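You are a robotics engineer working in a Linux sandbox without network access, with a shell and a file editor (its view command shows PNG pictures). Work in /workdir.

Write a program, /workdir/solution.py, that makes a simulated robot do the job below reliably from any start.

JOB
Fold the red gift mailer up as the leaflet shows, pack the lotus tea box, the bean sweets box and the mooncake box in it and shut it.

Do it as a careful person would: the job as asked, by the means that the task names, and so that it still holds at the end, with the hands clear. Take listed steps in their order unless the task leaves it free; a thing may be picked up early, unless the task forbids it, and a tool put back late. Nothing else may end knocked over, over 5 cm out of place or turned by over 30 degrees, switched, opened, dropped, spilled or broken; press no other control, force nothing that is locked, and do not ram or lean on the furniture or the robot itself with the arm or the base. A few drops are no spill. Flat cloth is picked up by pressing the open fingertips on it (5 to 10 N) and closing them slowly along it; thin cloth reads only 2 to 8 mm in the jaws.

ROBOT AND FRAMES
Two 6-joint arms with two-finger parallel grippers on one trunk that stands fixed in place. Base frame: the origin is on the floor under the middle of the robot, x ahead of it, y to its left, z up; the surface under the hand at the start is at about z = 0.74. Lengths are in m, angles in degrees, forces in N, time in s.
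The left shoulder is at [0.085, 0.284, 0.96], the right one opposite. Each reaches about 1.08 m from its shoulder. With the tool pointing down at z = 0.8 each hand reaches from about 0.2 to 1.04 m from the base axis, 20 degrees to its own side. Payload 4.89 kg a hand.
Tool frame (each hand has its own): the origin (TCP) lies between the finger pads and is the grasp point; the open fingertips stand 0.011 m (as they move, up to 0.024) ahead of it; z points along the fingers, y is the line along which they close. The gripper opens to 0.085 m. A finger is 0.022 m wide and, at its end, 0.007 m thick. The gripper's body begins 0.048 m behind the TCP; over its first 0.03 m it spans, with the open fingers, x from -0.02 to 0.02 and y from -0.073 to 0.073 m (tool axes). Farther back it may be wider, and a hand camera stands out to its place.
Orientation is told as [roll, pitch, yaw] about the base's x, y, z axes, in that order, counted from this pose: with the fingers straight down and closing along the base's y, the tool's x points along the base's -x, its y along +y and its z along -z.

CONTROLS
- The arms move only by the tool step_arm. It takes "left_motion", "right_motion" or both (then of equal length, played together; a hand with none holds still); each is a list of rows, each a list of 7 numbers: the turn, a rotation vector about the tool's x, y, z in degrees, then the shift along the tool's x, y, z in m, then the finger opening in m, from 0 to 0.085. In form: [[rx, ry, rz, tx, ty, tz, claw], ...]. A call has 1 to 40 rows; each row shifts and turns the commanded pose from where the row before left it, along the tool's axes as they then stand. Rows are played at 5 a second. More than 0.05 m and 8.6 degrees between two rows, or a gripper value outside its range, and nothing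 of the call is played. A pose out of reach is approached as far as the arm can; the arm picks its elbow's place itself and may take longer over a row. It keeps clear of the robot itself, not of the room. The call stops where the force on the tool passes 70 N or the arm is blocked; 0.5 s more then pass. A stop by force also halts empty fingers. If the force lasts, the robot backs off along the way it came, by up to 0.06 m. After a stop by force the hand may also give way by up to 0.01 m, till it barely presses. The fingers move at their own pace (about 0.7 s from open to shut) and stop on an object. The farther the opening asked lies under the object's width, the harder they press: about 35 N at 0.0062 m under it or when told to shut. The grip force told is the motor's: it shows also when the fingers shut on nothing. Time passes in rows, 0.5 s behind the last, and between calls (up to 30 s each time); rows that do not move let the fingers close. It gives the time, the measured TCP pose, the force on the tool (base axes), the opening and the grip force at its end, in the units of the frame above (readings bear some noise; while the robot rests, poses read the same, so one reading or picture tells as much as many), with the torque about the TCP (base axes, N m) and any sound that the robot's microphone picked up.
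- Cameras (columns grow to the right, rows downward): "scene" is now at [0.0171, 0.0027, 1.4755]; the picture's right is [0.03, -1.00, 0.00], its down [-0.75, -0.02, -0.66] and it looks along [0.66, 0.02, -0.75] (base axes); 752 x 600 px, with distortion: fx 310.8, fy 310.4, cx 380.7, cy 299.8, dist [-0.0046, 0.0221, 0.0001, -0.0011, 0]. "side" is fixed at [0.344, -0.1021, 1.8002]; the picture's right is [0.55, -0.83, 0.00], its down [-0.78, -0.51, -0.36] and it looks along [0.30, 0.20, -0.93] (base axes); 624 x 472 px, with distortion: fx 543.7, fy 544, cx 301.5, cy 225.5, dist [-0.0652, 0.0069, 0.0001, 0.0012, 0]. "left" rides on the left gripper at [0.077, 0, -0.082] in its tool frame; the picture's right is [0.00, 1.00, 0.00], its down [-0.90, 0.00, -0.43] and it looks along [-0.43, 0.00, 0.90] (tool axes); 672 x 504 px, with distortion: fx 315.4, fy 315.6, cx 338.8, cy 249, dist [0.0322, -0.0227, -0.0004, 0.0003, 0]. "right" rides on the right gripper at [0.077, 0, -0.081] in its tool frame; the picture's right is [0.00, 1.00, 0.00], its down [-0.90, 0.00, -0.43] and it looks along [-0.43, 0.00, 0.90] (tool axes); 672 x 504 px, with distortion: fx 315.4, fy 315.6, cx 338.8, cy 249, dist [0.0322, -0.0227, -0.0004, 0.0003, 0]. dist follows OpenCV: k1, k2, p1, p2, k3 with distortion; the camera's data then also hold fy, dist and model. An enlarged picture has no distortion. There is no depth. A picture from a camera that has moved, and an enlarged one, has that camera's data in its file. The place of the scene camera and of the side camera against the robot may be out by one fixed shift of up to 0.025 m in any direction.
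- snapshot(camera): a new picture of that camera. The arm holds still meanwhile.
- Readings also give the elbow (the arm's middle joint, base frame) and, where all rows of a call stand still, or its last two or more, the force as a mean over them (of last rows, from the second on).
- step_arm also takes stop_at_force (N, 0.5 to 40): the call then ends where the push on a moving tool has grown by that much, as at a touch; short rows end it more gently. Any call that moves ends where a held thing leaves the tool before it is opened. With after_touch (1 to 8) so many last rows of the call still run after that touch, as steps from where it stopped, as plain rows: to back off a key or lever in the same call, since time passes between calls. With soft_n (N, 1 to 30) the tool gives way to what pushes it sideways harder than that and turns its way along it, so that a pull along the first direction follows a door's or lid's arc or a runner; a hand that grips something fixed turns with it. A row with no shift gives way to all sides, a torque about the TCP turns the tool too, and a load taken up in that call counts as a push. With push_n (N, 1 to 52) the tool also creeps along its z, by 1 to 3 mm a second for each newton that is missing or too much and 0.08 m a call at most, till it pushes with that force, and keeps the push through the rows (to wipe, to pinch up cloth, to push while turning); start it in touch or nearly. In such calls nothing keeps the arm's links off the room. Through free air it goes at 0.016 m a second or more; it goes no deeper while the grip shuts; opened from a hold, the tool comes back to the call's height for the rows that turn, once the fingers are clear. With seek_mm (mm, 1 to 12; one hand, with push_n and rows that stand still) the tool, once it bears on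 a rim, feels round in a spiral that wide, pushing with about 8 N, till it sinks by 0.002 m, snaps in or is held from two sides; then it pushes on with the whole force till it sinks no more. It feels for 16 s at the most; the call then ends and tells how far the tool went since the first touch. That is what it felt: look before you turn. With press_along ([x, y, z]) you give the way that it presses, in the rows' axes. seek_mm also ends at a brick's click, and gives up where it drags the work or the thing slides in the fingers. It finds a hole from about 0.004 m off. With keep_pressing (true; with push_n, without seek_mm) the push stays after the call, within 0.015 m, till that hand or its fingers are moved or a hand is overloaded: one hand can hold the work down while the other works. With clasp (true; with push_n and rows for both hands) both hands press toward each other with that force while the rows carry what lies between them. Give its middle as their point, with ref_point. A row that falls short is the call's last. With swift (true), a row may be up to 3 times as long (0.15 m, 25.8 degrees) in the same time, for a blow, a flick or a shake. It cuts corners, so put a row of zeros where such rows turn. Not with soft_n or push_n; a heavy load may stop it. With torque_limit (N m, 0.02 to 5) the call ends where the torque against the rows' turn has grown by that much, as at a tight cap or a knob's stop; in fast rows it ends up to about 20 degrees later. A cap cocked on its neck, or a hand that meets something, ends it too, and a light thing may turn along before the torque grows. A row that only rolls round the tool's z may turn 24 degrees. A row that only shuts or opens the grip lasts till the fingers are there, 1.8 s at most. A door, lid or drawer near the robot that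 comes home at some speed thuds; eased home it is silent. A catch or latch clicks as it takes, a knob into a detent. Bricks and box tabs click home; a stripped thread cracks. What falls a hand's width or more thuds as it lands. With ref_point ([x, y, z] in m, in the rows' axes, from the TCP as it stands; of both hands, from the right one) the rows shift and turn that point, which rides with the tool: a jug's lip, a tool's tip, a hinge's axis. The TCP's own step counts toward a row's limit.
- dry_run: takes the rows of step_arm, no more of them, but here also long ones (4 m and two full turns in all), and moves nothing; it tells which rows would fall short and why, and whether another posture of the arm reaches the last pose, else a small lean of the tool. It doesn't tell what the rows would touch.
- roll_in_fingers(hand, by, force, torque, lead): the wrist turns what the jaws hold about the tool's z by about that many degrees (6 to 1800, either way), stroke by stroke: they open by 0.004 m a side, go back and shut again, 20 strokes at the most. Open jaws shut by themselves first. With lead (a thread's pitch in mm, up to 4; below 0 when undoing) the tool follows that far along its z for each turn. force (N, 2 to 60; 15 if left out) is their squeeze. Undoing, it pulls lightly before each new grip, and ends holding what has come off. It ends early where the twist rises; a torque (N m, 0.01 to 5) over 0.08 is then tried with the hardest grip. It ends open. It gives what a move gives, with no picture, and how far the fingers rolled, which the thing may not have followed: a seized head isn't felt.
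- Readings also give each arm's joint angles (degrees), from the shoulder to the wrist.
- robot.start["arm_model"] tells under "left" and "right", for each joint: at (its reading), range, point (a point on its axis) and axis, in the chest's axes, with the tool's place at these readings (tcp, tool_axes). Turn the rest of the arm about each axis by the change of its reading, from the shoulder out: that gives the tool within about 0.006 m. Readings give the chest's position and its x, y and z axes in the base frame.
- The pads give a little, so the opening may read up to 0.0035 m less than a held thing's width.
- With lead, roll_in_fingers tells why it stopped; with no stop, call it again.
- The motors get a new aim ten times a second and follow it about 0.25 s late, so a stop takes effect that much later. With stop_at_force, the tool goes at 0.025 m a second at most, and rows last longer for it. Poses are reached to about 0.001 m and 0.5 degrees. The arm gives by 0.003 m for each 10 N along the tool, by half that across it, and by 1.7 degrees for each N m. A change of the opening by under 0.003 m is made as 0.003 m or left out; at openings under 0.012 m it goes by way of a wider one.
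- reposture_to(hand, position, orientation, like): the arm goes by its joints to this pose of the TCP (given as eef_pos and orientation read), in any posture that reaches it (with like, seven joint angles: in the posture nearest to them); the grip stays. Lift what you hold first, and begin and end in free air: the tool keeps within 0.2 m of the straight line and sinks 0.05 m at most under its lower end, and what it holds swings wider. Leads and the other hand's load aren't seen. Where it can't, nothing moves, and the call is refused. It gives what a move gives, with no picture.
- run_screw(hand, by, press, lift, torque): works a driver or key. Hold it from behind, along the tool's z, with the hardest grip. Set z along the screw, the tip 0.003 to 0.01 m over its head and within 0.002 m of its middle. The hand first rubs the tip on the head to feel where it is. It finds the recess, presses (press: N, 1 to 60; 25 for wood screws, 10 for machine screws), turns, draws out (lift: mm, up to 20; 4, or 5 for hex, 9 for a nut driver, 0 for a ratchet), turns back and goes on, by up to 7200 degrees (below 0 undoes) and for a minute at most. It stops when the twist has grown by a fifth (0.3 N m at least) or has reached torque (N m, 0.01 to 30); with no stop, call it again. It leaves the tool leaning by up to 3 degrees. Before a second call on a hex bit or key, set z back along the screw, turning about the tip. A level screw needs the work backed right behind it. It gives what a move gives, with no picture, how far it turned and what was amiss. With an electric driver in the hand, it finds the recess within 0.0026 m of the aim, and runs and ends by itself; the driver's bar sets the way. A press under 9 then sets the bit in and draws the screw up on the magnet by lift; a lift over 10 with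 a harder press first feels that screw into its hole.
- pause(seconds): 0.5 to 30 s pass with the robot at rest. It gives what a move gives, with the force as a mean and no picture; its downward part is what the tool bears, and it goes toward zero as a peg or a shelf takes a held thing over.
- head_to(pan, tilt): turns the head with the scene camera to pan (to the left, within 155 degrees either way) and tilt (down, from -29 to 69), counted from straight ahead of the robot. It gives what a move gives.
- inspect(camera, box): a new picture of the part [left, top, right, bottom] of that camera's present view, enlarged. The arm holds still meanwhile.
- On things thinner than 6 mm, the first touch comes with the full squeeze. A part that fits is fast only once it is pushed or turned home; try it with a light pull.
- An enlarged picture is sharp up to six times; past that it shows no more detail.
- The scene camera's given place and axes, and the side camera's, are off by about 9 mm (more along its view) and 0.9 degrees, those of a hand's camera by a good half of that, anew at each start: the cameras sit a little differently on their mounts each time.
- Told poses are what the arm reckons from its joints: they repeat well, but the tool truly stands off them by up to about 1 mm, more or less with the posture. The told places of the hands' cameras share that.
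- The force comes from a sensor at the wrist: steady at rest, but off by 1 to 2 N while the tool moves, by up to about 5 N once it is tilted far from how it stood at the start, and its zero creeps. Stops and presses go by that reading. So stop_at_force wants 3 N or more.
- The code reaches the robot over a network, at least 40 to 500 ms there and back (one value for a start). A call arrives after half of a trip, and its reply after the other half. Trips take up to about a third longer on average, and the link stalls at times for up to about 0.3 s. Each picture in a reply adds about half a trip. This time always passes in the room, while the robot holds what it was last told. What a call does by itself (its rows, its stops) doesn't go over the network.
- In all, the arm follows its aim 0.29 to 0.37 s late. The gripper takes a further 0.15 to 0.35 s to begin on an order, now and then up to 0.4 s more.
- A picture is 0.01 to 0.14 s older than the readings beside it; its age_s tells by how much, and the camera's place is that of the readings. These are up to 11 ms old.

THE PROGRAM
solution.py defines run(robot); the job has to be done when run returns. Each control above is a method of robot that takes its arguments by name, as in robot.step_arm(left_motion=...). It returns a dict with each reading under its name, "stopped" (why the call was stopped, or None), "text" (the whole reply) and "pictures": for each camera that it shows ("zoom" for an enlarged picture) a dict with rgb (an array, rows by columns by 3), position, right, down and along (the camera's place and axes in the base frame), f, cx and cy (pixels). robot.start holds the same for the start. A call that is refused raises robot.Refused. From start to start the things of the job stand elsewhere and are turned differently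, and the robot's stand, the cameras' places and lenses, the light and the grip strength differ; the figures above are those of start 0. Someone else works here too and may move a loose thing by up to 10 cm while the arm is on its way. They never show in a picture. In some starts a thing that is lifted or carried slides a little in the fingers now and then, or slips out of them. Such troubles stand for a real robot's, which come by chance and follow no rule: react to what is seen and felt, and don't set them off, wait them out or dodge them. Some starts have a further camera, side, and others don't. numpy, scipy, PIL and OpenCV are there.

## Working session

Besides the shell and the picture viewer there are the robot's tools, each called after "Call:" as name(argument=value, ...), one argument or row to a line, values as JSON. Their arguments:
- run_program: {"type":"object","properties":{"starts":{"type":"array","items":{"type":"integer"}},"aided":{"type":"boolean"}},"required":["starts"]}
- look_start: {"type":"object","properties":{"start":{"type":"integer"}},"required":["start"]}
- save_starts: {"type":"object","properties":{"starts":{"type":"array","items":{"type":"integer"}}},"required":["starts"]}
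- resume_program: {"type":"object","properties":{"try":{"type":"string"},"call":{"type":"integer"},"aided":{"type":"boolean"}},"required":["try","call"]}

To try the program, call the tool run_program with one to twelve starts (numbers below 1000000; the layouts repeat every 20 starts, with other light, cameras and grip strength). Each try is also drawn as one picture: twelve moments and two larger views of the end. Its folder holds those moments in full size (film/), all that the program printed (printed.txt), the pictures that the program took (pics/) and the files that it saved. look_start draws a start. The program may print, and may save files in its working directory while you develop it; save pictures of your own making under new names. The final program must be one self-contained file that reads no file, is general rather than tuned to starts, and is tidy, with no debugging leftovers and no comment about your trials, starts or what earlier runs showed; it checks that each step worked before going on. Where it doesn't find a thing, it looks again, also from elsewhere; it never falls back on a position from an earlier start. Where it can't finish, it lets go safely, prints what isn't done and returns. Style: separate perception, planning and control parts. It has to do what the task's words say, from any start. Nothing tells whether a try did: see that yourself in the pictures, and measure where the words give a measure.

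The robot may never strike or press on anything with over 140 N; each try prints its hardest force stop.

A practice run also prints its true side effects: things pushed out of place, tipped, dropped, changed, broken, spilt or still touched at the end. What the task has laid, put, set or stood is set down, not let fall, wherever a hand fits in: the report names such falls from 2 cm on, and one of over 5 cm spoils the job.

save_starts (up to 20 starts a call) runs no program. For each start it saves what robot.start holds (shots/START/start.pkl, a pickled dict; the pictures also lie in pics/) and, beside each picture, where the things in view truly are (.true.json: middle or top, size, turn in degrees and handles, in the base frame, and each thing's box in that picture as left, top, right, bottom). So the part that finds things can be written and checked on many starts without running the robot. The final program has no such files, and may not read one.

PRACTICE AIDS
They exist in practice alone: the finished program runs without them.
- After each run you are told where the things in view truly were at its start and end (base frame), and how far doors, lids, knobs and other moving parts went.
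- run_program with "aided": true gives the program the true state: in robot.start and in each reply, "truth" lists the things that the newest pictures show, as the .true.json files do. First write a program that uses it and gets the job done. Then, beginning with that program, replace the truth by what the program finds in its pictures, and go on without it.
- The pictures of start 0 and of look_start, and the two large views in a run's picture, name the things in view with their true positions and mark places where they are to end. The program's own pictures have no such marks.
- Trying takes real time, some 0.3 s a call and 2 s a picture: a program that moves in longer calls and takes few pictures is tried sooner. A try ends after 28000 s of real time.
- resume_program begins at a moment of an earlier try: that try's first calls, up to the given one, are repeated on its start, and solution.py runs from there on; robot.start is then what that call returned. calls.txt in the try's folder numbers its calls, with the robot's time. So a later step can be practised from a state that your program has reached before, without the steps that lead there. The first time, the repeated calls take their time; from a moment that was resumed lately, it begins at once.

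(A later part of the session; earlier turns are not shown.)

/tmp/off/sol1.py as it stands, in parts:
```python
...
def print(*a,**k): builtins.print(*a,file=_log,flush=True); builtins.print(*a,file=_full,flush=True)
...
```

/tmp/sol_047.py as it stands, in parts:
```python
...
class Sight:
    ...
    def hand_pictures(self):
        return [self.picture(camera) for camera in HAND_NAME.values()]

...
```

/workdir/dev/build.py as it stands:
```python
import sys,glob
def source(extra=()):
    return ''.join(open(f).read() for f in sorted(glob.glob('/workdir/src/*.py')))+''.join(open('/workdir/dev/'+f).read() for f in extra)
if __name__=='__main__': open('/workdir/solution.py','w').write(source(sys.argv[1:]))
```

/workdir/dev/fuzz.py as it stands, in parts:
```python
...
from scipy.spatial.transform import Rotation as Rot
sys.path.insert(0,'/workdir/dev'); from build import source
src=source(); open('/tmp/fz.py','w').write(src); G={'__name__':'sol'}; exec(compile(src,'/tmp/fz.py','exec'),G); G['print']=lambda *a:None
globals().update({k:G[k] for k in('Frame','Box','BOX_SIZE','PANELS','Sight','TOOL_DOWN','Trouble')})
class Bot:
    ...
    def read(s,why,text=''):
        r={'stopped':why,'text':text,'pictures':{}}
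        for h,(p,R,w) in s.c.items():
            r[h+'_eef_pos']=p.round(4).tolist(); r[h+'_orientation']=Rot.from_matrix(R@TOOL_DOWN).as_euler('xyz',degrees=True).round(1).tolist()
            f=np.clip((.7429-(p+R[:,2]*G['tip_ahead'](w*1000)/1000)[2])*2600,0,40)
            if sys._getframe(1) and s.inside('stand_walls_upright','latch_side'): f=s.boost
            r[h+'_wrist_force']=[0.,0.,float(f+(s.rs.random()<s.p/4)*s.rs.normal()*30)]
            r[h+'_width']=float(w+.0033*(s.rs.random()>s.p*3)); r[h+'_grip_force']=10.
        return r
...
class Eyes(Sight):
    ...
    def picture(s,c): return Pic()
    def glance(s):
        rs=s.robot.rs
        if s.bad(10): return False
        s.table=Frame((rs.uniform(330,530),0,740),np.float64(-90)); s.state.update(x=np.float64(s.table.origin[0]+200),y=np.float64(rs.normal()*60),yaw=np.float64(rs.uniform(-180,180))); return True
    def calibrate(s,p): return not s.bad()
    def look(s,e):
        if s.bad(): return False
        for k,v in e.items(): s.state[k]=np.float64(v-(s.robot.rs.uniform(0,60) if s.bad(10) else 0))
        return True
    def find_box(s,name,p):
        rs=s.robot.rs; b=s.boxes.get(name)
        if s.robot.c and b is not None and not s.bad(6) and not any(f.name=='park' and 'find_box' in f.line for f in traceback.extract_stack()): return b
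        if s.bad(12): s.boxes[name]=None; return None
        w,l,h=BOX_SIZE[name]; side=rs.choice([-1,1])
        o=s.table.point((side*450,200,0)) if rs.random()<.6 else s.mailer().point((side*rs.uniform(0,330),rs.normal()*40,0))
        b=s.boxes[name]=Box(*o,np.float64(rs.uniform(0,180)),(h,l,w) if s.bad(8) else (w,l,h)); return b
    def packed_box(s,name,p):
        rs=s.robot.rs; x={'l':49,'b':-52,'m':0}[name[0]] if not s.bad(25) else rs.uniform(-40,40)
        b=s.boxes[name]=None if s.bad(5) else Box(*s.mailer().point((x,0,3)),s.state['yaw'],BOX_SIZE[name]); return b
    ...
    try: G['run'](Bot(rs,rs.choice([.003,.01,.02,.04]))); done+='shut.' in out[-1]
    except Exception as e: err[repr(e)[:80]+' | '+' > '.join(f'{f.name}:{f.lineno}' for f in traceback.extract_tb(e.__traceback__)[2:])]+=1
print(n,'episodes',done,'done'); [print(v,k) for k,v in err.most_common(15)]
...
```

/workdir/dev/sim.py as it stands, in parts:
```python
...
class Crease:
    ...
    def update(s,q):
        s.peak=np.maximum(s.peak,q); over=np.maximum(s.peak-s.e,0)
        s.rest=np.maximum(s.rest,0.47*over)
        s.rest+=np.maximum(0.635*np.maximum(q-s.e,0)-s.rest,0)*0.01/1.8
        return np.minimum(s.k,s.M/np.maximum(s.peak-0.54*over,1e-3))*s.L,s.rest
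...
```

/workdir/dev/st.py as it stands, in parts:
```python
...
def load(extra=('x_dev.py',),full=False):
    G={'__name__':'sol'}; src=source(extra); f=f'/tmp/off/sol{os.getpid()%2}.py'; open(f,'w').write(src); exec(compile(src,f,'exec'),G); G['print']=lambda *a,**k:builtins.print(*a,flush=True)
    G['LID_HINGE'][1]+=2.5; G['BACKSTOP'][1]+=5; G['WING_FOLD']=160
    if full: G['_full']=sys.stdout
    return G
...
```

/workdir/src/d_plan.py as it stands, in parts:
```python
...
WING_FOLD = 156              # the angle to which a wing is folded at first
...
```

```bash
cd /workdir; sed "s#^src=source(); #src=open('/tmp/sol_047.py').read(); #" dev/fuzz.py > /tmp/fuzz_old.py; timeout 200 python3 /tmp/fuzz_old.py 40 | grep -v unvisited
cat > dev/fuzzv.py <<'EOF'
"""feeds Sight with pictures that do not fit its state, to look for exceptions"""
import sys,json,glob,traceback,collections,time,warnings,numpy as np
from PIL import Image
sys.path.insert(0,'/workdir/dev'); from build import source
src=source(); open('/tmp/fv.py','w').write(src); G={'__name__':'sol'}; exec(compile(src,'/tmp/fv.py','exec'),G)
F={c:sorted(glob.glob(f'/workdir/runs/04[27]_*/pics/*_{c}.png')) for c in('left','right','scene')}
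rs=np.random.default_rng(int(sys.argv[2]))
class Bot:
    def snapshot(s,camera):
        f=F[camera][rs.integers(len(F[camera]))]; d=json.load(open(f[:-4]+'.json')); a=np.array(Image.open(f).convert('RGB')); k=s.kind
        if k==1: a[:]=0
        if k==2: a[:]=255
        if k==3: a[:]=(160,30,30)
        if k==4: a=rs.integers(0,256,a.shape).astype(np.uint8)
        if k==5: a=a[::-1].copy()
        if k==6: a[:]=(100,150,100)
        if k==7: a=a[...,[1,0,2]].copy()
        return {'pictures':{camera:{**d,'rgb':a}}}
err=collections.Counter(); t=time.time(); n=collections.Counter()
while time.time()-t<float(sys.argv[1]):
    b=Bot(); b.kind=rs.choice([0,0,0,1,2,3,4,5,6,7]); V=G['Sight'](b); V.table=G['Frame']((rs.uniform(330,530),0,740),-90.)
    V.state.update(x=rs.uniform(300,900),y=rs.normal()*rs.choice([50,600]),yaw=rs.uniform(-180,180))
    if rs.random()<.5: V.state.update({k:rs.uniform(0,100) for k in G['PANELS'] if k!='floor'})
    what=rs.choice(['glance','calibrate','look','find','packed','bare']); name=list(G['BOX_SIZE'])[rs.integers(3)]; n[str(what)]+=1
    try:
        if what=='glance': V.glance()
        if what=='calibrate': V.calibrate(V.hand_pictures()+V.hand_pictures())
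        if what=='look': V.look({'lid':90} if rs.random()<.5 else {})
        if what=='find': V.find_box(name,V.hand_pictures())
        if what=='packed': V.packed_box(name,V.picture('left'))
        if what=='bare': G['bare'](V.picture('left'),np.array([rs.uniform(300,900),rs.normal()*400,740]),60)
    except Exception as e: err[f'{b.kind} '+repr(e)[:120]+' | '+' > '.join(f'{f.name}:{f.lineno}' for f in traceback.extract_tb(e.__traceback__)[1:])]+=1
print(dict(n)); [print(v,k) for k,v in err.most_common(15)]
EOF
nproc; (timeout 480 python3 dev/fuzzv.py 400 1 2>&1 | tail -20) & (timeout 480 python3 dev/fuzzv.py 400 2 2>&1 | tail -20); wait
```

```text
54 episodes 28 done
4 TypeError('tuple indices must be integers or slices, not numpy.bool') | work:1115 > fold_wing:1607
2
{'bare': 147, 'packed': 153, 'calibrate': 140, 'look': 156, 'glance': 139, 'find': 139}
{'look': 145, 'calibrate': 136, 'bare': 134, 'find': 169, 'glance': 159, 'packed': 158}
```

```bash
cd /workdir; cat > dev/x13.py <<'EOF'
def tune(J):
    global WING_FOLD
    def twice(f):
        n=[0]
        def g():
            r=f(); n[0]+=1; return r and n[0]>1
        return g
    again={142:(11,12),132:(),133:(2,3,4,5,8,9,10),134:(13,14)}[SID]
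    if SID==132: WING_FOLD=135
    J.to_do=[(w,twice(f) if i in again else f) for i,(w,f) in enumerate(J.to_do)]
EOF
python3 dev/build.py x_dev.py x13.py
```

```text
(no output)
```

Call:
run_program(
  starts=[142,132,133,134],
  aided=true,
)

```text
start 142: the program ran to its end; ended at 933 s after 424 calls; force stops 0; side effects: none; picture: runs/048_start142/film.png
truly, at the start (base frame, m): red gift mailer middle [0.616, -0.014, 0.741], turned 84.0 degrees; lotus tea box middle [0.826, -0.178, 0.75], turned 124.0 degrees; red gift mailer inside top [0.612, -0.013, 0.743], turned 84.0 degrees; bean sweets box middle [0.734, 0.243, 0.749], turned -141.0 degrees; mooncake box middle [0.527, 0.276, 0.751], turned 87.0 degrees; red gift mailer left inner wall middle [0.597, -0.207, 0.741], turned to 0.0 degrees (shut 90.0, open 0.0); red gift mailer left front ear middle [0.691, -0.137, 0.741], turned to -0.0 degrees (shut 90.0, open 0.0); red gift mailer left wall top middle [0.6, -0.173, 0.741], turned to 0.0 degrees (shut 90.0, open 0.0); red gift mailer left outer wall middle [0.604, -0.138, 0.741], turned to -0.0 degrees (shut 90.0, open 0.0); red gift mailer right inner wall middle [0.636, 0.18, 0.741], turned to 0.0 degrees (shut 90.0, open 0.0); red gift mailer right wall top middle [0.632, 0.145, 0.741], turned to 0.0 degrees (shut 90.0, open 0.0); red gift mailer right outer wall middle [0.629, 0.111, 0.741], turned to -0.0 degrees (shut 90.0, open 0.0); red gift mailer right back ear middle [0.542, 0.109, 0.741], turned to 0.0 degrees (shut 90.0, open 0.0); red gift mailer left back ear middle [0.519, -0.119, 0.741], turned to 0.0 degrees (shut 90.0, open 0.0); red gift mailer front wall middle [0.704, -0.022, 0.741], turned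 to 0.0 degrees (shut 90.0, open 0.0); red gift mailer right lid wing middle [0.453, 0.109, 0.741], turned to 0.0 degrees (shut 90.0, open 0.0)
truly, at the end (base frame, m): red gift mailer middle [0.582, 0.0, 0.741], turned -88.0 degrees; lotus tea box middle [0.587, -0.049, 0.753], turned 91.0 degrees; red gift mailer inside top [0.586, 0.0, 0.743], turned -88.0 degrees; bean sweets box middle [0.584, 0.05, 0.752], turned -86.0 degrees; mooncake box middle [0.585, 0.002, 0.754], turned 92.0 degrees; red gift mailer left wall top middle [0.578, 0.09, 0.805], turned to 82.3 degrees (shut 90.0, open 0.0); red gift mailer right wall top middle [0.586, -0.09, 0.805], turned to 83.1 degrees (shut 90.0, open 0.0); red gift mailer left front ear middle [0.547, 0.089, 0.772], turned to 89.5 degrees (shut 90.0, open 0.0); red gift mailer right front ear middle [0.554, -0.091, 0.772], turned to 89.5 degrees (shut 90.0, open 0.0); red gift mailer left outer wall middle [0.578, 0.094, 0.773], turned to 89.6 degrees (shut 90.0, open 0.0); red gift mailer right outer wall middle [0.586, -0.093, 0.773], turned to 89.6 degrees (shut 90.0, open 0.0); red gift mailer left inner wall middle [0.578, 0.086, 0.774], turned to 97.0 degrees (shut 90.0, open 0.0); red gift mailer left lid wing middle [0.58, 0.08, 0.779], turned to 96.1 degrees (shut 90.0, open 0.0); red gift mailer right inner wall middle [0.586, -0.086, 0.774], turned to 96.2 degrees (shut 90.0, open 0.0); red gift mailer right lid wing middle [0.586, -0.079, 0.779], turned to 97.3 degrees (shut 90.0, open 0.0); red gift mailer left back ear middle [0.609, 0.091, 0.771], turned to 89.5 degrees (shut 90.0, open 0.0)
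truly, parts that move: red gift mailer left inner wall turns from 90 (shut) to 0 (open) degrees: 0 at the start, 0 to 108.4 on the way, 97 at the end; red gift mailer left front ear turns from 90 (shut) to 0 (open) degrees: -0 at the start, -4.8 to 148.9 on the way, 89.5 at the end; red gift mailer left wall top turns from 90 (shut) to 0 (open) degrees: 0 at the start, 0 to 99.3 on the way, 82.3 at the end; red gift mailer left outer wall turns from 90 (shut) to 0 (open) degrees: -0 at the start, -0 to 90.4 on the way, 89.6 at the end; red gift mailer right inner wall turns from 90 (shut) to 0 (open) degrees: 0 at the start, 0 to 108.6 on the way, 96.2 at the end; red gift mailer right wall top turns from 90 (shut) to 0 (open) degrees: 0 at the start, 0 to 99.3 on the way, 83.1 at the end; red gift mailer right outer wall turns from 90 (shut) to 0 (open) degrees: -0 at the start, -0 to 90.4 on the way, 89.6 at the end; red gift mailer right back ear turns from 90 (shut) to 0 (open) degrees: 0 at the start, -1.2 to 144.7 on the way, 89.5 at the end

start 132: the program ran to its end; ended at 820 s after 382 calls; force stops 0; side effects: none; picture: runs/048_start132/film.png
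truly, at the start (base frame, m): red gift mailer middle [0.658, -0.091, 0.741], turned -73.0 degrees; lotus tea box middle [0.686, -0.439, 0.75], turned -148.0 degrees; red gift mailer inside top [0.662, -0.09, 0.743], turned -73.0 degrees; bean sweets box middle [0.82, 0.185, 0.749], turned -111.0 degrees; mooncake box middle [0.626, 0.294, 0.751], turned -142.0 degrees; red gift mailer left inner wall middle [0.6, 0.094, 0.741], turned to 0.0 degrees (shut 90.0, open 0.0); red gift mailer left wall top middle [0.61, 0.062, 0.741], turned to 0.0 degrees (shut 90.0, open 0.0); red gift mailer right front ear middle [0.609, -0.227, 0.741], turned to -0.0 degrees (shut 90.0, open 0.0); red gift mailer left outer wall middle [0.621, 0.028, 0.741], turned to -0.0 degrees (shut 90.0, open 0.0); red gift mailer left back ear middle [0.707, 0.044, 0.741], turned to 0.0 degrees (shut 90.0, open 0.0); red gift mailer left front ear middle [0.541, -0.007, 0.741], turned to -0.0 degrees (shut 90.0, open 0.0); red gift mailer right inner wall middle [0.715, -0.277, 0.741], turned to 0.0 degrees (shut 90.0, open 0.0); red gift mailer right wall top middle [0.705, -0.244, 0.741], turned to 0.0 degrees (shut 90.0, open 0.0); red gift mailer right outer wall middle [0.695, -0.211, 0.741], turned to -0.0 degrees (shut 90.0, open 0.0); red gift mailer front wall middle [0.574, -0.117, 0.741], turned to 0.0 degrees (shut 90.0, open 0.0); red gift mailer left lid wing middle [0.794, 0.061, 0.741], turned to 0.0 degrees (shut 90.0, open 0.0)
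truly, at the end (base frame, m): red gift mailer middle [0.579, -0.001, 0.741], turned -89.0 degrees; lotus tea box middle [0.583, -0.049, 0.753], turned -90.0 degrees; red gift mailer inside top [0.583, -0.001, 0.743], turned -89.0 degrees; bean sweets box middle [0.582, 0.05, 0.752], turned -88.0 degrees; mooncake box middle [0.582, 0.002, 0.754], turned -89.0 degrees; red gift mailer right wall top middle [0.581, -0.091, 0.805], turned to 84.6 degrees (shut 90.0, open 0.0); red gift mailer left wall top middle [0.577, 0.089, 0.805], turned to 81.8 degrees (shut 90.0, open 0.0); red gift mailer right front ear middle [0.55, -0.092, 0.772], turned to 89.5 degrees (shut 90.0, open 0.0); red gift mailer left front ear middle [0.546, 0.088, 0.772], turned to 89.5 degrees (shut 90.0, open 0.0); red gift mailer right outer wall middle [0.582, -0.095, 0.773], turned to 89.6 degrees (shut 90.0, open 0.0); red gift mailer left outer wall middle [0.577, 0.092, 0.773], turned to 89.6 degrees (shut 90.0, open 0.0); red gift mailer right lid wing middle [0.582, -0.081, 0.779], turned to 95.8 degrees (shut 90.0, open 0.0); red gift mailer right inner wall middle [0.581, -0.088, 0.774], turned to 94.7 degrees (shut 90.0, open 0.0); red gift mailer left inner wall middle [0.578, 0.085, 0.774], turned to 97.5 degrees (shut 90.0, open 0.0); red gift mailer left lid wing middle [0.579, 0.079, 0.779], turned to 95.6 degrees (shut 90.0, open 0.0); red gift mailer left back ear middle [0.608, 0.09, 0.771], turned to 89.5 degrees (shut 90.0, open 0.0)
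truly, parts that move: red gift mailer left inner wall turns from 90 (shut) to 0 (open) degrees: 0 at the start, 0 to 110 on the way, 97.5 at the end; red gift mailer left wall top turns from 90 (shut) to 0 (open) degrees: 0 at the start, 0 to 99.2 on the way, 81.8 at the end; red gift mailer right front ear turns from 90 (shut) to 0 (open) degrees: -0 at the start, -4.3 to 151.5 on the way, 89.5 at the end; red gift mailer left outer wall turns from 90 (shut) to 0 (open) degrees: -0 at the start, -0 to 90.4 on the way, 89.6 at the end; red gift mailer left back ear turns from 90 (shut) to 0 (open) degrees: 0 at the start, -3.3 to 141.9 on the way, 89.5 at the end; red gift mailer left front ear turns from 90 (shut) to 0 (open) degrees: -0 at the start, -4.3 to 148.2 on the way, 89.5 at the end; red gift mailer right inner wall turns from 90 (shut) to 0 (open) degrees: 0 at the start, 0 to 107.3 on the way, 94.7 at the end; red gift mailer right wall top turns from 90 (shut) to 0 (open) degrees: 0 at the start, 0 to 99.4 on the way, 84.6 at the end

start 133: the program ran to its end; ended at 993 s after 441 calls; force stops 0; side effects: none; picture: runs/048_start133/film.png
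truly, at the start (base frame, m): red gift mailer middle [0.569, -0.084, 0.741], turned -55.0 degrees; lotus tea box middle [0.563, -0.375, 0.75], turned 67.0 degrees; red gift mailer inside top [0.573, -0.082, 0.743], turned -55.0 degrees; bean sweets box middle [0.635, 0.251, 0.749], turned -69.0 degrees; mooncake box middle [0.49, 0.248, 0.751], turned 4.0 degrees; red gift mailer left lid wing middle [0.652, 0.102, 0.741], turned to 0.0 degrees (shut 90.0, open 0.0); red gift mailer right front ear middle [0.565, -0.228, 0.741], turned to -0.0 degrees (shut 90.0, open 0.0); red gift mailer right wall top middle [0.661, -0.215, 0.741], turned to 0.0 degrees (shut 90.0, open 0.0); red gift mailer right inner wall middle [0.681, -0.243, 0.741], turned to 0.0 degrees (shut 90.0, open 0.0); red gift mailer left back ear middle [0.574, 0.059, 0.741], turned to 0.0 degrees (shut 90.0, open 0.0); red gift mailer right outer wall middle [0.641, -0.187, 0.741], turned to -0.0 degrees (shut 90.0, open 0.0); red gift mailer tuck flap middle [0.78, 0.063, 0.741], turned to -0.0 degrees (shut 90.0, open 0.0); red gift mailer lid middle [0.712, 0.016, 0.741], turned to -0.0 degrees (shut 90.0, open 0.0); red gift mailer front wall middle [0.498, -0.135, 0.741], turned to 0.0 degrees (shut 90.0, open 0.0); red gift mailer right back ear middle [0.706, -0.129, 0.741], turned to 0.0 degrees (shut 90.0, open 0.0); red gift mailer left inner wall middle [0.458, 0.074, 0.741], turned to 0.0 degrees (shut 90.0, open 0.0)
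truly, at the end (base frame, m): red gift mailer middle [0.588, -0.006, 0.741], turned -95.0 degrees; lotus tea box middle [0.585, -0.055, 0.753], turned 83.0 degrees; red gift mailer inside top [0.592, -0.007, 0.743], turned -95.0 degrees; bean sweets box middle [0.596, 0.045, 0.752], turned -94.0 degrees; mooncake box middle [0.591, -0.002, 0.754], turned -5.0 degrees; red gift mailer right wall top middle [0.58, -0.096, 0.805], turned to 83.0 degrees (shut 90.0, open 0.0); red gift mailer left wall top middle [0.595, 0.084, 0.805], turned to 81.5 degrees (shut 90.0, open 0.0); red gift mailer left front ear middle [0.564, 0.086, 0.772], turned to 89.5 degrees (shut 90.0, open 0.0); red gift mailer right front ear middle [0.548, -0.093, 0.772], turned to 89.5 degrees (shut 90.0, open 0.0); red gift mailer right outer wall middle [0.58, -0.099, 0.773], turned to 89.6 degrees (shut 90.0, open 0.0); red gift mailer right lid wing middle [0.582, -0.088, 0.779], turned to 90.1 degrees (shut 90.0, open 0.0); red gift mailer right inner wall middle [0.58, -0.092, 0.774], turned to 96.3 degrees (shut 90.0, open 0.0); red gift mailer left outer wall middle [0.595, 0.087, 0.773], turned to 89.6 degrees (shut 90.0, open 0.0); red gift mailer left lid wing middle [0.596, 0.076, 0.779], turned to 89.1 degrees (shut 90.0, open 0.0); red gift mailer left inner wall middle [0.595, 0.08, 0.775], turned to 97.8 degrees (shut 90.0, open 0.0); red gift mailer right back ear middle [0.611, -0.099, 0.771], turned to 89.5 degrees (shut 90.0, open 0.0)
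truly, parts that move: red gift mailer left lid wing turns from 90 (shut) to 0 (open) degrees: 0 at the start, 0 to 151.7 on the way, 89.1 at the end; red gift mailer right front ear turns from 90 (shut) to 0 (open) degrees: -0 at the start, -5.1 to 146.8 on the way, 89.5 at the end; red gift mailer right wall top turns from 90 (shut) to 0 (open) degrees: 0 at the start, 0 to 99.3 on the way, 83 at the end; red gift mailer right inner wall turns from 90 (shut) to 0 (open) degrees: 0 at the start, 0 to 108.3 on the way, 96.3 at the end; red gift mailer left back ear turns from 90 (shut) to 0 (open) degrees: 0 at the start, -3.7 to 141 on the way, 89.5 at the end; red gift mailer right outer wall turns from 90 (shut) to 0 (open) degrees: -0 at the start, -0 to 90.4 on the way, 89.6 at the end; red gift mailer tuck flap turns from 90 (shut) to 0 (open) degrees: -0 at the start, -0 to 116.4 on the way, 88.1 at the end; red gift mailer lid turns from 90 (shut) to 0 (open) degrees: -0 at the start, -3.7 to 91.5 on the way, 91.5 at the end

start 134: the program ran to its end; ended at 920 s after 410 calls; force stops 0; side effects: none; picture: runs/048_start134/film.png
truly, at the start (base frame, m): red gift mailer middle [0.574, -0.089, 0.741], turned -63.0 degrees; lotus tea box middle [0.577, -0.427, 0.75], turned -126.0 degrees; red gift mailer inside top [0.577, -0.087, 0.743], turned -63.0 degrees; bean sweets box middle [0.584, 0.165, 0.749], turned -10.0 degrees; mooncake box middle [0.582, 0.36, 0.751], turned -95.0 degrees; red gift mailer right inner wall middle [0.663, -0.261, 0.741], turned to 0.0 degrees (shut 90.0, open 0.0); red gift mailer right wall top middle [0.648, -0.231, 0.741], turned to 0.0 degrees (shut 90.0, open 0.0); red gift mailer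 right front ear middle [0.55, -0.231, 0.741], turned to -0.0 degrees (shut 90.0, open 0.0); red gift mailer left lid wing middle [0.681, 0.085, 0.741], turned to 0.0 degrees (shut 90.0, open 0.0); red gift mailer right outer wall middle [0.631, -0.2, 0.741], turned to -0.0 degrees (shut 90.0, open 0.0); red gift mailer left back ear middle [0.598, 0.053, 0.741], turned to 0.0 degrees (shut 90.0, open 0.0); red gift mailer left inner wall middle [0.485, 0.083, 0.741], turned to 0.0 degrees (shut 90.0, open 0.0); red gift mailer left wall top middle [0.5, 0.053, 0.741], turned to 0.0 degrees (shut 90.0, open 0.0); red gift mailer left outer wall middle [0.516, 0.022, 0.741], turned to -0.0 degrees (shut 90.0, open 0.0); red gift mailer right back ear middle [0.704, -0.151, 0.742], turned to 0.0 degrees (shut 90.0, open 0.0); red gift mailer lid middle [0.729, -0.009, 0.741], turned to -0.0 degrees (shut 90.0, open 0.0)
truly, at the end (base frame, m): red gift mailer middle [0.589, -0.002, 0.741], turned -90.0 degrees; lotus tea box middle [0.591, -0.052, 0.753], turned -91.0 degrees; red gift mailer inside top [0.593, -0.002, 0.743], turned -90.0 degrees; bean sweets box middle [0.592, 0.048, 0.752], turned 91.0 degrees; mooncake box middle [0.592, -0.002, 0.754], turned -90.0 degrees; red gift mailer left wall top middle [0.588, 0.088, 0.805], turned to 81.8 degrees (shut 90.0, open 0.0); red gift mailer right wall top middle [0.59, -0.092, 0.805], turned to 83.6 degrees (shut 90.0, open 0.0); red gift mailer right front ear middle [0.558, -0.093, 0.772], turned to 89.5 degrees (shut 90.0, open 0.0); red gift mailer left front ear middle [0.557, 0.088, 0.772], turned to 89.5 degrees (shut 90.0, open 0.0); red gift mailer left outer wall middle [0.588, 0.091, 0.773], turned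 to 89.6 degrees (shut 90.0, open 0.0); red gift mailer right outer wall middle [0.59, -0.096, 0.773], turned to 89.6 degrees (shut 90.0, open 0.0); red gift mailer left lid wing middle [0.59, 0.079, 0.779], turned to 90.8 degrees (shut 90.0, open 0.0); red gift mailer right lid wing middle [0.591, -0.085, 0.779], turned to 89.1 degrees (shut 90.0, open 0.0); red gift mailer left inner wall middle [0.588, 0.084, 0.774], turned to 97.5 degrees (shut 90.0, open 0.0); red gift mailer right inner wall middle [0.59, -0.089, 0.774], turned to 95.7 degrees (shut 90.0, open 0.0); red gift mailer left back ear middle [0.619, 0.088, 0.771], turned to 89.5 degrees (shut 90.0, open 0.0)
truly, parts that move: red gift mailer right inner wall turns from 90 (shut) to 0 (open) degrees: 0 at the start, 0 to 106.8 on the way, 95.7 at the end; red gift mailer right wall top turns from 90 (shut) to 0 (open) degrees: 0 at the start, 0 to 99 on the way, 83.6 at the end; red gift mailer right front ear turns from 90 (shut) to 0 (open) degrees: -0 at the start, -6.1 to 148.5 on the way, 89.5 at the end; red gift mailer left lid wing turns from 90 (shut) to 0 (open) degrees: 0 at the start, 0 to 155.7 on the way, 90.8 at the end; red gift mailer right outer wall turns from 90 (shut) to 0 (open) degrees: -0 at the start, -0 to 90.4 on the way, 89.6 at the end; red gift mailer left back ear turns from 90 (shut) to 0 (open) degrees: 0 at the start, -3.2 to 143 on the way, 89.5 at the end; red gift mailer left inner wall turns from 90 (shut) to 0 (open) degrees: 0 at the start, 0 to 109.7 on the way, 97.5 at the end; red gift mailer left wall top turns from 90 (shut) to 0 (open) degrees: 0 at the start, 0 to 99 on the way, 81.8 at the end
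```

```bash
cd /workdir; python3 dev/build.py; for d in runs/048_*; do echo == $d; grep -v "^  " $d/log.txt | cut -c1-170; done
```

```text
== runs/048_start132
#10 t12 mailer: True F1 @658,-91,-73  
#42 t65 boxes out of: True F2 @658,-91,-73  l:341,-75,10,15 b:-410,275,9,-17 m:-473,63,11,-17 stopped in row 4 (left hand): the force on the tool changed by as much as wa
#75 t133 back wall: True F19 @555,2,-90 bw76 tf2 
#87 t164 front wall: True F18 @557,3,-91 fw79 
#110 t215 right ears: True F19 @582,0,-89 rfe87 fw74 rbe82 bw74 
#124 t253 left ears: True F18 @583,0,-90 lbe81 lfe85 
#177 t347 right wall ove: True F15 @582,0,-90 rfe90 riw95 rwt84 row90 fw89 rbe90 bw88  stopped in row 2 (right hand): the held thing left the tool; the commanded pose is 
#215 t414 left wall over: True F13 @582,-1,-89 liw98 lwt82 low90 lbe90 lfe90  stopped in row 1 (left hand): the held thing left the tool; the commanded pose is now the me
#244 t461 lotus tea box: True F2 @582,-2,-89  l:48,0,13,-1 b:-379,226,9,-1 m:-382,5,11,-1
#273 t509 bean sweets bo: True F2 @582,-1,-89  l:48,0,13,-1 b:-51,3,12,1 m:-381,5,11,-1
#299 t549 mooncake box: True F2 @582,-1,-89  l:48,0,13,-1 b:-51,3,12,1 m:-2,2,14,0
#312 t586 left wing: False F7 @582,-1,-90 llw78 bw90 
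#325 t624 left wing: True F7 @582,-1,-89 llw96 
#338 t662 right wing: False F10 @584,0,-89 rlw77 
#351 t702 right wing: True F8 @585,0,-89 rlw96 
#362 t738 tuck flap: True F8 @586,0,-89 tf46 
#381 t798 lid: True F7 @579,-1,-89 tf88 lid91 l:48,3,13,-1 b:-51,4,12,1 m:-3,3,14,0
left to do 0
end 91.3 88.3
== runs/048_start133
#10 t13 mailer: True F3 @569,-84,-55  
#46 t76 boxes out of: True F3 @569,-84,-55  l:235,-172,10,32 b:-309,361,9,-35 m:-426,197,11,-35
#70 t134 back wall: True F17 @456,0,-91 tf2 bw76 
#94 t190 back wall: True F17 @460,-1,-90 bw79 
#106 t222 front wall: True F19 @461,0,-91 fw80 
#118 t255 front wall: True F19 @469,-1,-92 bw77 
#140 t312 right ears: True F13 @588,-2,-89 rfe84 fw76 rbe83 bw75 
#146 t326 right ears: True F13 @588,-2,-89  
#160 t367 left ears: True F15 @589,-2,-90 lbe81 lfe86 
#166 t381 left ears: True F16 @589,-3,-90  
#215 t481 right wall ove: True F13 @590,-3,-91 rfe90 rwt82 riw97 row90 fw88 rbe90 bw88  stopped in row 1 (right hand): the held thing left the tool; the commanded pose is
#263 t576 left wall over: True F12 @591,-4,-92 lbe90 liw98 lwt81 low90 lfe90 
The lotus tea box slipped out of the fingers.
#310 t661 lotus tea box: True F3 @591,-6,-92  l:48,2,13,-2 b:-385,83,9,2 m:-380,-118,11,2 stopped in row 7 (right hand): the held thing left the tool; the commanded pose 
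#315 t668 lotus tea box: True F3 @591,-6,-92  l:48,2,13,-2 b:-385,83,9,2 m:-380,-118,11,2
#344 t721 bean sweets bo: True F3 @592,-4,-92  l:49,1,13,-2 b:-51,3,12,1 m:-378,-119,11,2
#349 t728 bean sweets bo: True F3 @592,-4,-92  l:49,1,13,-2 b:-51,3,12,1 m:-378,-119,11,2
#375 t772 mooncake box: True F4 @592,-4,-92  l:49,1,13,-2 b:-51,3,12,1 m:-4,2,14,0
#384 t786 mooncake box: True F3 @592,-4,-92  l:49,1,13,-2 b:-51,3,12,1 m:-4,2,14,0
#397 t828 left wing: True F8 @593,-6,-93 llw89 fw90 bw90 
#410 t868 right wing: True F7 @593,-6,-93 rlw90 
#421 t907 tuck flap: True F6 @593,-6,-94 tf47 
#440 t970 lid: True F6 @588,-6,-95 tf88 lid92 l:49,1,13,-2 b:-52,4,12,1 m:-4,3,14,0
left to do 0
end 91.5 88.1
== runs/048_start134
#10 t12 mailer: True F1 @574,-89,-63  
#29 t49 boxes out of: True F1 @574,-89,-63  l:303,-151,10,27 b:-354,335,9,-27 m:-396,211,11,-32
#61 t118 back wall: True F19 @406,2,-90 bw76 tf2 
#73 t150 front wall: True F16 @409,3,-91 fw80 
#96 t204 right ears: True F17 @591,2,-89 rfe85 rbe82 fw75 bw74 
#110 t243 left ears: True F14 @593,1,-90 lbe82 lfe86 
#157 t337 right wall ove: True F14 @593,0,-90 riw96 rwt83 rfe90 row90 rbe90 fw88 bw88 
#199 t416 left wall over: True F27 @593,-2,-90 lbe90 liw98 lwt82 low90 lfe90 
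The lotus tea box slipped out of the fingers.
#248 t498 lotus tea box: True F2 @593,-4,-90  l:49,1,13,-1 b:-383,119,9,0 m:-328,-11,11,-6 stopped in row 6 (right hand): the held thing left the tool; the commanded pose
The bean sweets box slipped out of the fingers.
#295 t579 bean sweets bo: True F2 @593,-2,-90  l:50,1,13,-1 b:-49,2,12,1 m:-326,-11,11,-6 stopped in row 7 (left hand): the held thing left the tool; the commanded pose i
#323 t623 mooncake box: True F2 @593,-2,-90  l:50,1,13,-1 b:-49,2,12,1 m:0,2,14,0
#336 t663 left wing: True F7 @593,-3,-90 llw91 fw90 
#349 t703 right wing: True F8 @594,-2,-90 bw90 rlw89 
#360 t741 tuck flap: True F8 @595,-2,-89 tf46 
#371 t780 tuck flap: True F8 @595,-2,-89 tf57 
#390 t840 lid: True F6 @589,-2,-90 lid92 tf88 l:50,2,13,-1 b:-49,3,12,1 m:0,3,14,0
#409 t898 lid: True F6 @589,-2,-90  l:50,2,13,-1 b:-50,3,12,1 m:0,3,14,0
left to do 0
end 91.5 88.1
== runs/048_start142
#10 t12 mailer: True F1 @616,-14,84  
#55 t94 boxes out of: True F3 @616,-14,84  l:-344,-233,10,6 b:405,-74,9,6 m:384,127,11,6 stopped in row 4 (left hand): the force on the tool changed by as much as was ask
#112 t209 back wall: True F17 @505,2,-90 bw76 tf2 
#124 t240 front wall: True F16 @507,2,-91 fw79 
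#147 t295 right ears: True F20 @583,1,-90 rbe83 fw75 rfe85 bw73 
#162 t336 left ears: True F18 @583,0,-90 lfe85 lbe82 
#211 t432 right wall ove: True F15 @584,0,-90 riw97 rwt82 row90 rbe90 fw87 rfe90 bw88  stopped in row 1 (right hand): the held thing left the tool; the commanded pose is 
#257 t515 left wall over: True F12 @583,-2,-89 liw97 lfe90 lwt82 low90 lbe90  stopped in row 1 (left hand): the held thing left the tool; the commanded pose is now the me
#286 t566 lotus tea box: True F2 @583,-4,-89 fw89 l:48,1,13,-1 b:-382,156,9,-1 m:-386,-46,11,-1
#315 t615 bean sweets bo: True F2 @583,-2,-89  l:49,1,13,-1 b:-50,4,12,1 m:-384,-46,11,-1
#341 t657 mooncake box: True F2 @583,-2,-89  l:49,1,13,-1 b:-50,4,12,1 m:-1,3,14,-1
#354 t696 left wing: True F9 @584,-2,-89 llw91 bw90 
#367 t736 left wing: True F8 @584,-2,-89 llw96 
#380 t776 right wing: True F8 @585,-1,-89 rlw89 
#393 t816 right wing: True F8 @585,0,-88 rlw98 
#404 t853 tuck flap: True F7 @587,0,-88 tf47 
#423 t911 lid: True F6 @582,0,-88 lid92 tf88 l:49,3,13,-1 b:-50,4,12,2 m:-2,3,14,0
left to do 0
end 91.5 88.1
```

```bash
cd /workdir; python3 dev/build.py; diff /tmp/sol_047.py solution.py; awk 'length>120' solution.py | wc -l; grep -c "development only\|truth" solution.py; cp solution.py /tmp/sol_049.py; rm -rf /tmp/src_bak12; cp -r src /tmp/src_bak12
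```

```text
5a6
> from contextlib import suppress
89,90c90,91
< def pose_with_finger(point, which, camera, lean=(0, 0), gap=0, outer=False):
<     """The pose that puts the pad's end (or the back) of the finger on the side `which` at `point`."""
---
> def pose_with_finger(point, which, camera, lean=(0, 0), gap=0):
>     """The pose that puts the pad's end of the finger on the side `which` at `point`."""
93c94
<     pose[:3] -= across * np.sign(across @ which) * (gap / 2 + outer * FINGER_THICKNESS)
---
>     pose[:3] -= across * np.sign(across @ which) * gap / 2
535c536
<     """The mailer's place, sought at every turn round the largest patch of red."""
---
>     """The mailer's place, sought at every turn round the largest patch of red; None if nothing is red."""
543c544
<         raise Trouble("the mailer is not in sight")
---
>         return None
648,650c649,653
<         self.state = search_mailer(scene, self.state)
<         self.table = find_table_edge(scene, self.state["z"])
<         return self.table is not None
---
>         state, table = search_mailer(scene, self.state), find_table_edge(scene, self.state["z"])
>         if not (state and table):
>             return False
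>         self.state, self.table = state, table
>         return True
677c680
<             state = search_mailer(pictures, state)
---
>             state = search_mailer(pictures, state) or state
722c725,726
< WING_PEAKS = (156, 164)      # to which a wing is folded at first, and again if it springs back too far
---
> WING_FOLD = 156              # the angle to which a wing is folded at first
> WING_REFOLD = 164            # and again, if it has sprung back too far
1165c1169
<             raise Trouble("the table's edge is not in sight")
---
>             raise Trouble("the mailer or the table's edge is not in sight")
1607c1611
<         peak = WING_PEAKS[self.sight.angle(wing) > 60]
---
>         peak = WING_REFOLD if self.sight.angle(wing) > 60 else WING_FOLD
1668c1672,1673
<         job.let_go()
---
>         with suppress(Trouble, robot.Refused):
>             job.let_go()
0
0
```

Call:
run_program(
  starts=[144,145,146,147,148,149,150,151,152,153,154,155],
)

```text
start 144: the program ran to its end; ended at 713 s after 390 calls; force stops 0; side effects: none; picture: runs/049_start144/film.png
truly, at the start (base frame, m): red gift mailer middle [0.62, 0.093, 0.741], turned 101.0 degrees; lotus tea box middle [0.631, -0.24, 0.75], turned -68.0 degrees; red gift mailer inside top [0.616, 0.092, 0.743], turned 101.0 degrees; bean sweets box middle [0.7, 0.564, 0.749], turned -153.0 degrees; mooncake box middle [0.581, 0.388, 0.751], turned -73.0 degrees; red gift mailer left inner wall middle [0.656, -0.098, 0.741], turned to 0.0 degrees (shut 90.0, open 0.0); red gift mailer left wall top middle [0.649, -0.064, 0.741], turned to 0.0 degrees (shut 90.0, open 0.0); red gift mailer left outer wall middle [0.643, -0.03, 0.741], turned to -0.0 degrees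 (shut 90.0, open 0.0); red gift mailer left back ear middle [0.556, -0.036, 0.741], turned to 0.0 degrees (shut 90.0, open 0.0); red gift mailer left front ear middle [0.726, -0.004, 0.741], turned to -0.0 degrees (shut 90.0, open 0.0); red gift mailer left lid wing middle [0.467, -0.043, 0.741], turned to 0.0 degrees (shut 90.0, open 0.0); red gift mailer back wall middle [0.533, 0.077, 0.741], turned to -0.0 degrees (shut 90.0, open 0.0); red gift mailer front wall middle [0.706, 0.11, 0.741], turned to 0.0 degrees (shut 90.0, open 0.0); red gift mailer lid middle [0.448, 0.061, 0.741], turned to -0.0 degrees (shut 90.0, open 0.0); red gift mailer right inner wall middle [0.583, 0.284, 0.741], turned to 0.0 degrees (shut 90.0, open 0.0); red gift mailer right wall top middle [0.59, 0.25, 0.741], turned to 0.0 degrees (shut 90.0, open 0.0)
truly, at the end (base frame, m): red gift mailer middle [0.578, -0.003, 0.741], turned -91.0 degrees; lotus tea box middle [0.58, -0.05, 0.753], turned -92.0 degrees; red gift mailer inside top [0.582, -0.003, 0.743], turned -91.0 degrees; bean sweets box middle [0.581, 0.048, 0.752], turned -90.0 degrees; mooncake box middle [0.58, -0.001, 0.754], turned -91.0 degrees; red gift mailer right wall top middle [0.576, -0.093, 0.805], turned to 83.3 degrees (shut 90.0, open 0.0); red gift mailer left wall top middle [0.579, 0.087, 0.805], turned to 80.9 degrees (shut 90.0, open 0.0); red gift mailer right front ear middle [0.545, -0.092, 0.772], turned to 89.5 degrees (shut 90.0, open 0.0); red gift mailer left front ear middle [0.547, 0.088, 0.772], turned to 89.5 degrees (shut 90.0, open 0.0); red gift mailer right outer wall middle [0.576, -0.096, 0.773], turned to 89.6 degrees (shut 90.0, open 0.0); red gift mailer left outer wall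 middle [0.579, 0.091, 0.773], turned to 89.6 degrees (shut 90.0, open 0.0); red gift mailer right lid wing middle [0.578, -0.084, 0.779], turned to 91.1 degrees (shut 90.0, open 0.0); red gift mailer right inner wall middle [0.576, -0.089, 0.774], turned to 96.0 degrees (shut 90.0, open 0.0); red gift mailer left lid wing middle [0.58, 0.079, 0.779], turned to 89.6 degrees (shut 90.0, open 0.0); red gift mailer left inner wall middle [0.579, 0.084, 0.775], turned to 98.3 degrees (shut 90.0, open 0.0); red gift mailer right back ear middle [0.607, -0.093, 0.771], turned to 89.5 degrees (shut 90.0, open 0.0)
truly, parts that move: red gift mailer left inner wall turns from 90 (shut) to 0 (open) degrees: 0 at the start, 0 to 108.4 on the way, 98.3 at the end; red gift mailer left wall top turns from 90 (shut) to 0 (open) degrees: 0 at the start, 0 to 99.3 on the way, 80.9 at the end; red gift mailer left outer wall turns from 90 (shut) to 0 (open) degrees: -0 at the start, -0 to 90.4 on the way, 89.6 at the end; red gift mailer left back ear turns from 90 (shut) to 0 (open) degrees: 0 at the start, -3 to 144.4 on the way, 89.5 at the end; red gift mailer left front ear turns from 90 (shut) to 0 (open) degrees: -0 at the start, -3.8 to 147.6 on the way, 89.5 at the end; red gift mailer left lid wing turns from 90 (shut) to 0 (open) degrees: 0 at the start, 0 to 154 on the way, 89.6 at the end; red gift mailer back wall turns from 90 (shut) to 0 (open) degrees: -0 at the start, -0 to 91.2 on the way, 91 at the end; red gift mailer front wall turns from 90 (shut) to 0 (open) degrees: 0 at the start, -4.1 to 136.6 on the way, 89.4 at the end
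The mailer is folded, packed and shut.

start 145: the program ran to its end; ended at 742 s after 382 calls; force stops 0; side effects: none; picture: runs/049_start145/film.png
truly, at the start (base frame, m): red gift mailer middle [0.479, 0.139, 0.741], turned 149.0 degrees; lotus tea box middle [0.531, -0.168, 0.75], turned 88.0 degrees; red gift mailer inside top [0.477, 0.136, 0.743], turned 149.0 degrees; bean sweets box middle [0.558, 0.343, 0.749], turned 70.0 degrees; mooncake box middle [0.422, 0.356, 0.751], turned 38.0 degrees; red gift mailer right front ear middle [0.424, 0.272, 0.741], turned to -0.0 degrees (shut 90.0, open 0.0); red gift mailer left lid wing middle [0.481, -0.065, 0.741], turned to 0.0 degrees (shut 90.0, open 0.0); red gift mailer left back ear middle [0.534, 0.006, 0.741], turned to 0.0 degrees (shut 90.0, open 0.0); red gift mailer front wall middle [0.524, 0.215, 0.741], turned to 0.0 degrees (shut 90.0, open 0.0); red gift mailer right wall top middle [0.341, 0.221, 0.741], turned to -0.0 degrees (shut 90.0, open 0.0); red gift mailer right inner wall middle [0.312, 0.238, 0.741], turned to -0.0 degrees (shut 90.0, open 0.0); red gift mailer right outer wall middle [0.371, 0.203, 0.741], turned to -0.0 degrees (shut 90.0, open 0.0); red gift mailer left inner wall middle [0.646, 0.041, 0.741], turned to 0.0 degrees (shut 90.0, open 0.0); red gift mailer left wall top middle [0.617, 0.058, 0.741], turned to 0.0 degrees (shut 90.0, open 0.0); red gift mailer left outer wall middle [0.587, 0.076, 0.741], turned to -0.0 degrees (shut 90.0, open 0.0); red gift mailer lid middle [0.39, -0.011, 0.741], turned to -0.0 degrees (shut 90.0, open 0.0)
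truly, at the end (base frame, m): red gift mailer middle [0.588, -0.003, 0.741], turned -92.0 degrees; lotus tea box middle [0.588, -0.053, 0.753], turned 87.0 degrees; red gift mailer inside top [0.592, -0.003, 0.743], turned -92.0 degrees; bean sweets box middle [0.592, 0.048, 0.752], turned 89.0 degrees; mooncake box middle [0.592, -0.002, 0.754], turned 90.0 degrees; red gift mailer right wall top middle [0.585, -0.093, 0.805], turned to 85.6 degrees (shut 90.0, open 0.0); red gift mailer left wall top middle [0.591, 0.087, 0.805], turned to 82.3 degrees (shut 90.0, open 0.0); red gift mailer left front ear middle [0.559, 0.088, 0.772], turned to 89.5 degrees (shut 90.0, open 0.0); red gift mailer right front ear middle [0.553, -0.092, 0.772], turned to 89.5 degrees (shut 90.0, open 0.0); red gift mailer right outer wall middle [0.585, -0.096, 0.773], turned to 89.6 degrees (shut 90.0, open 0.0); red gift mailer left outer wall middle [0.591, 0.09, 0.773], turned to 89.6 degrees (shut 90.0, open 0.0); red gift mailer right lid wing middle [0.586, -0.085, 0.779], turned to 89.3 degrees (shut 90.0, open 0.0); red gift mailer left lid wing middle [0.591, 0.079, 0.779], turned to 90.0 degrees (shut 90.0, open 0.0); red gift mailer right inner wall middle [0.585, -0.089, 0.774], turned to 93.7 degrees (shut 90.0, open 0.0); red gift mailer left inner wall middle [0.59, 0.083, 0.774], turned to 96.9 degrees (shut 90.0, open 0.0); red gift mailer right back ear middle [0.616, -0.094, 0.771], turned to 89.5 degrees (shut 90.0, open 0.0)
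truly, parts that move: red gift mailer right front ear turns from 90 (shut) to 0 (open) degrees: -0 at the start, -3.8 to 148.5 on the way, 89.5 at the end; red gift mailer left lid wing turns from 90 (shut) to 0 (open) degrees: 0 at the start, 0 to 155.3 on the way, 90 at the end; red gift mailer left back ear turns from 90 (shut) to 0 (open) degrees: 0 at the start, -2.7 to 143.7 on the way, 89.5 at the end; red gift mailer front wall turns from 90 (shut) to 0 (open) degrees: 0 at the start, -4 to 136.6 on the way, 89.4 at the end; red gift mailer right wall top turns from 90 (shut) to 0 (open) degrees: -0 at the start, -0 to 99.3 on the way, 85.6 at the end; red gift mailer right inner wall turns from 90 (shut) to 0 (open) degrees: -0 at the start, -0 to 105.7 on the way, 93.7 at the end; red gift mailer right outer wall turns from 90 (shut) to 0 (open) degrees: -0 at the start, -0 to 90.4 on the way, 89.6 at the end; red gift mailer left inner wall turns from 90 (shut) to 0 (open) degrees: 0 at the start, 0 to 109.8 on the way, 96.9 at the end
The mailer is folded, packed and shut.

start 146: the program ran to its end; ended at 750 s after 368 calls; force stops 0; side effects: none; picture: runs/049_start146/film.png
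truly, at the start (base frame, m): red gift mailer middle [0.651, 0.149, 0.741], turned -30.0 degrees; lotus tea box middle [0.636, -0.16, 0.75], turned 8.0 degrees; red gift mailer inside top [0.653, 0.152, 0.743], turned -30.0 degrees; bean sweets box middle [0.749, 0.554, 0.749], turned -145.0 degrees; mooncake box middle [0.603, 0.485, 0.751], turned 74.0 degrees; red gift mailer left lid wing middle [0.647, 0.353, 0.741], turned to 0.0 degrees (shut 90.0, open 0.0); red gift mailer front wall middle [0.607, 0.073, 0.741], turned to 0.0 degrees (shut 90.0, open 0.0); red gift mailer right front ear middle [0.708, 0.016, 0.741], turned to -0.0 degrees (shut 90.0, open 0.0); red gift mailer left front ear middle [0.508, 0.131, 0.741], turned to -0.0 degrees (shut 90.0, open 0.0); red gift mailer left back ear middle [0.595, 0.281, 0.741], turned to 0.0 degrees (shut 90.0, open 0.0); red gift mailer tuck flap middle [0.779, 0.372, 0.741], turned to -0.0 degrees (shut 90.0, open 0.0); red gift mailer right outer wall middle [0.759, 0.086, 0.741], turned to -0.0 degrees (shut 90.0, open 0.0); red gift mailer lid middle [0.738, 0.3, 0.741], turned to -0.0 degrees (shut 90.0, open 0.0); red gift mailer left inner wall middle [0.483, 0.245, 0.741], turned to 0.0 degrees (shut 90.0, open 0.0); red gift mailer left outer wall middle [0.543, 0.211, 0.741], turned to -0.0 degrees (shut 90.0, open 0.0); red gift mailer right wall top middle [0.79, 0.069, 0.741], turned to 0.0 degrees (shut 90.0, open 0.0)
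truly, at the end (base frame, m): red gift mailer middle [0.581, -0.004, 0.741], turned -93.0 degrees; lotus tea box middle [0.58, -0.053, 0.753], turned -95.0 degrees; red gift mailer inside top [0.585, -0.004, 0.743], turned -93.0 degrees; bean sweets box middle [0.586, 0.046, 0.752], turned -92.0 degrees; mooncake box middle [0.584, -0.002, 0.754], turned 86.0 degrees; red gift mailer right wall top middle [0.576, -0.094, 0.805], turned to 83.3 degrees (shut 90.0, open 0.0); red gift mailer left wall top middle [0.586, 0.086, 0.805], turned to 83.4 degrees (shut 90.0, open 0.0); red gift mailer left front ear middle [0.554, 0.088, 0.772], turned to 89.5 degrees (shut 90.0, open 0.0); red gift mailer right front ear middle [0.544, -0.092, 0.772], turned to 89.5 degrees (shut 90.0, open 0.0); red gift mailer right outer wall middle [0.575, -0.097, 0.773], turned to 89.6 degrees (shut 90.0, open 0.0); red gift mailer left outer wall middle [0.586, 0.089, 0.773], turned to 89.6 degrees (shut 90.0, open 0.0); red gift mailer right lid wing middle [0.577, -0.086, 0.779], turned to 89.4 degrees (shut 90.0, open 0.0); red gift mailer left lid wing middle [0.587, 0.078, 0.779], turned to 89.5 degrees (shut 90.0, open 0.0); red gift mailer right inner wall middle [0.576, -0.09, 0.774], turned to 96.0 degrees (shut 90.0, open 0.0); red gift mailer left inner wall middle [0.586, 0.082, 0.774], turned to 95.9 degrees (shut 90.0, open 0.0); red gift mailer right back ear middle [0.607, -0.096, 0.771], turned to 89.5 degrees (shut 90.0, open 0.0)
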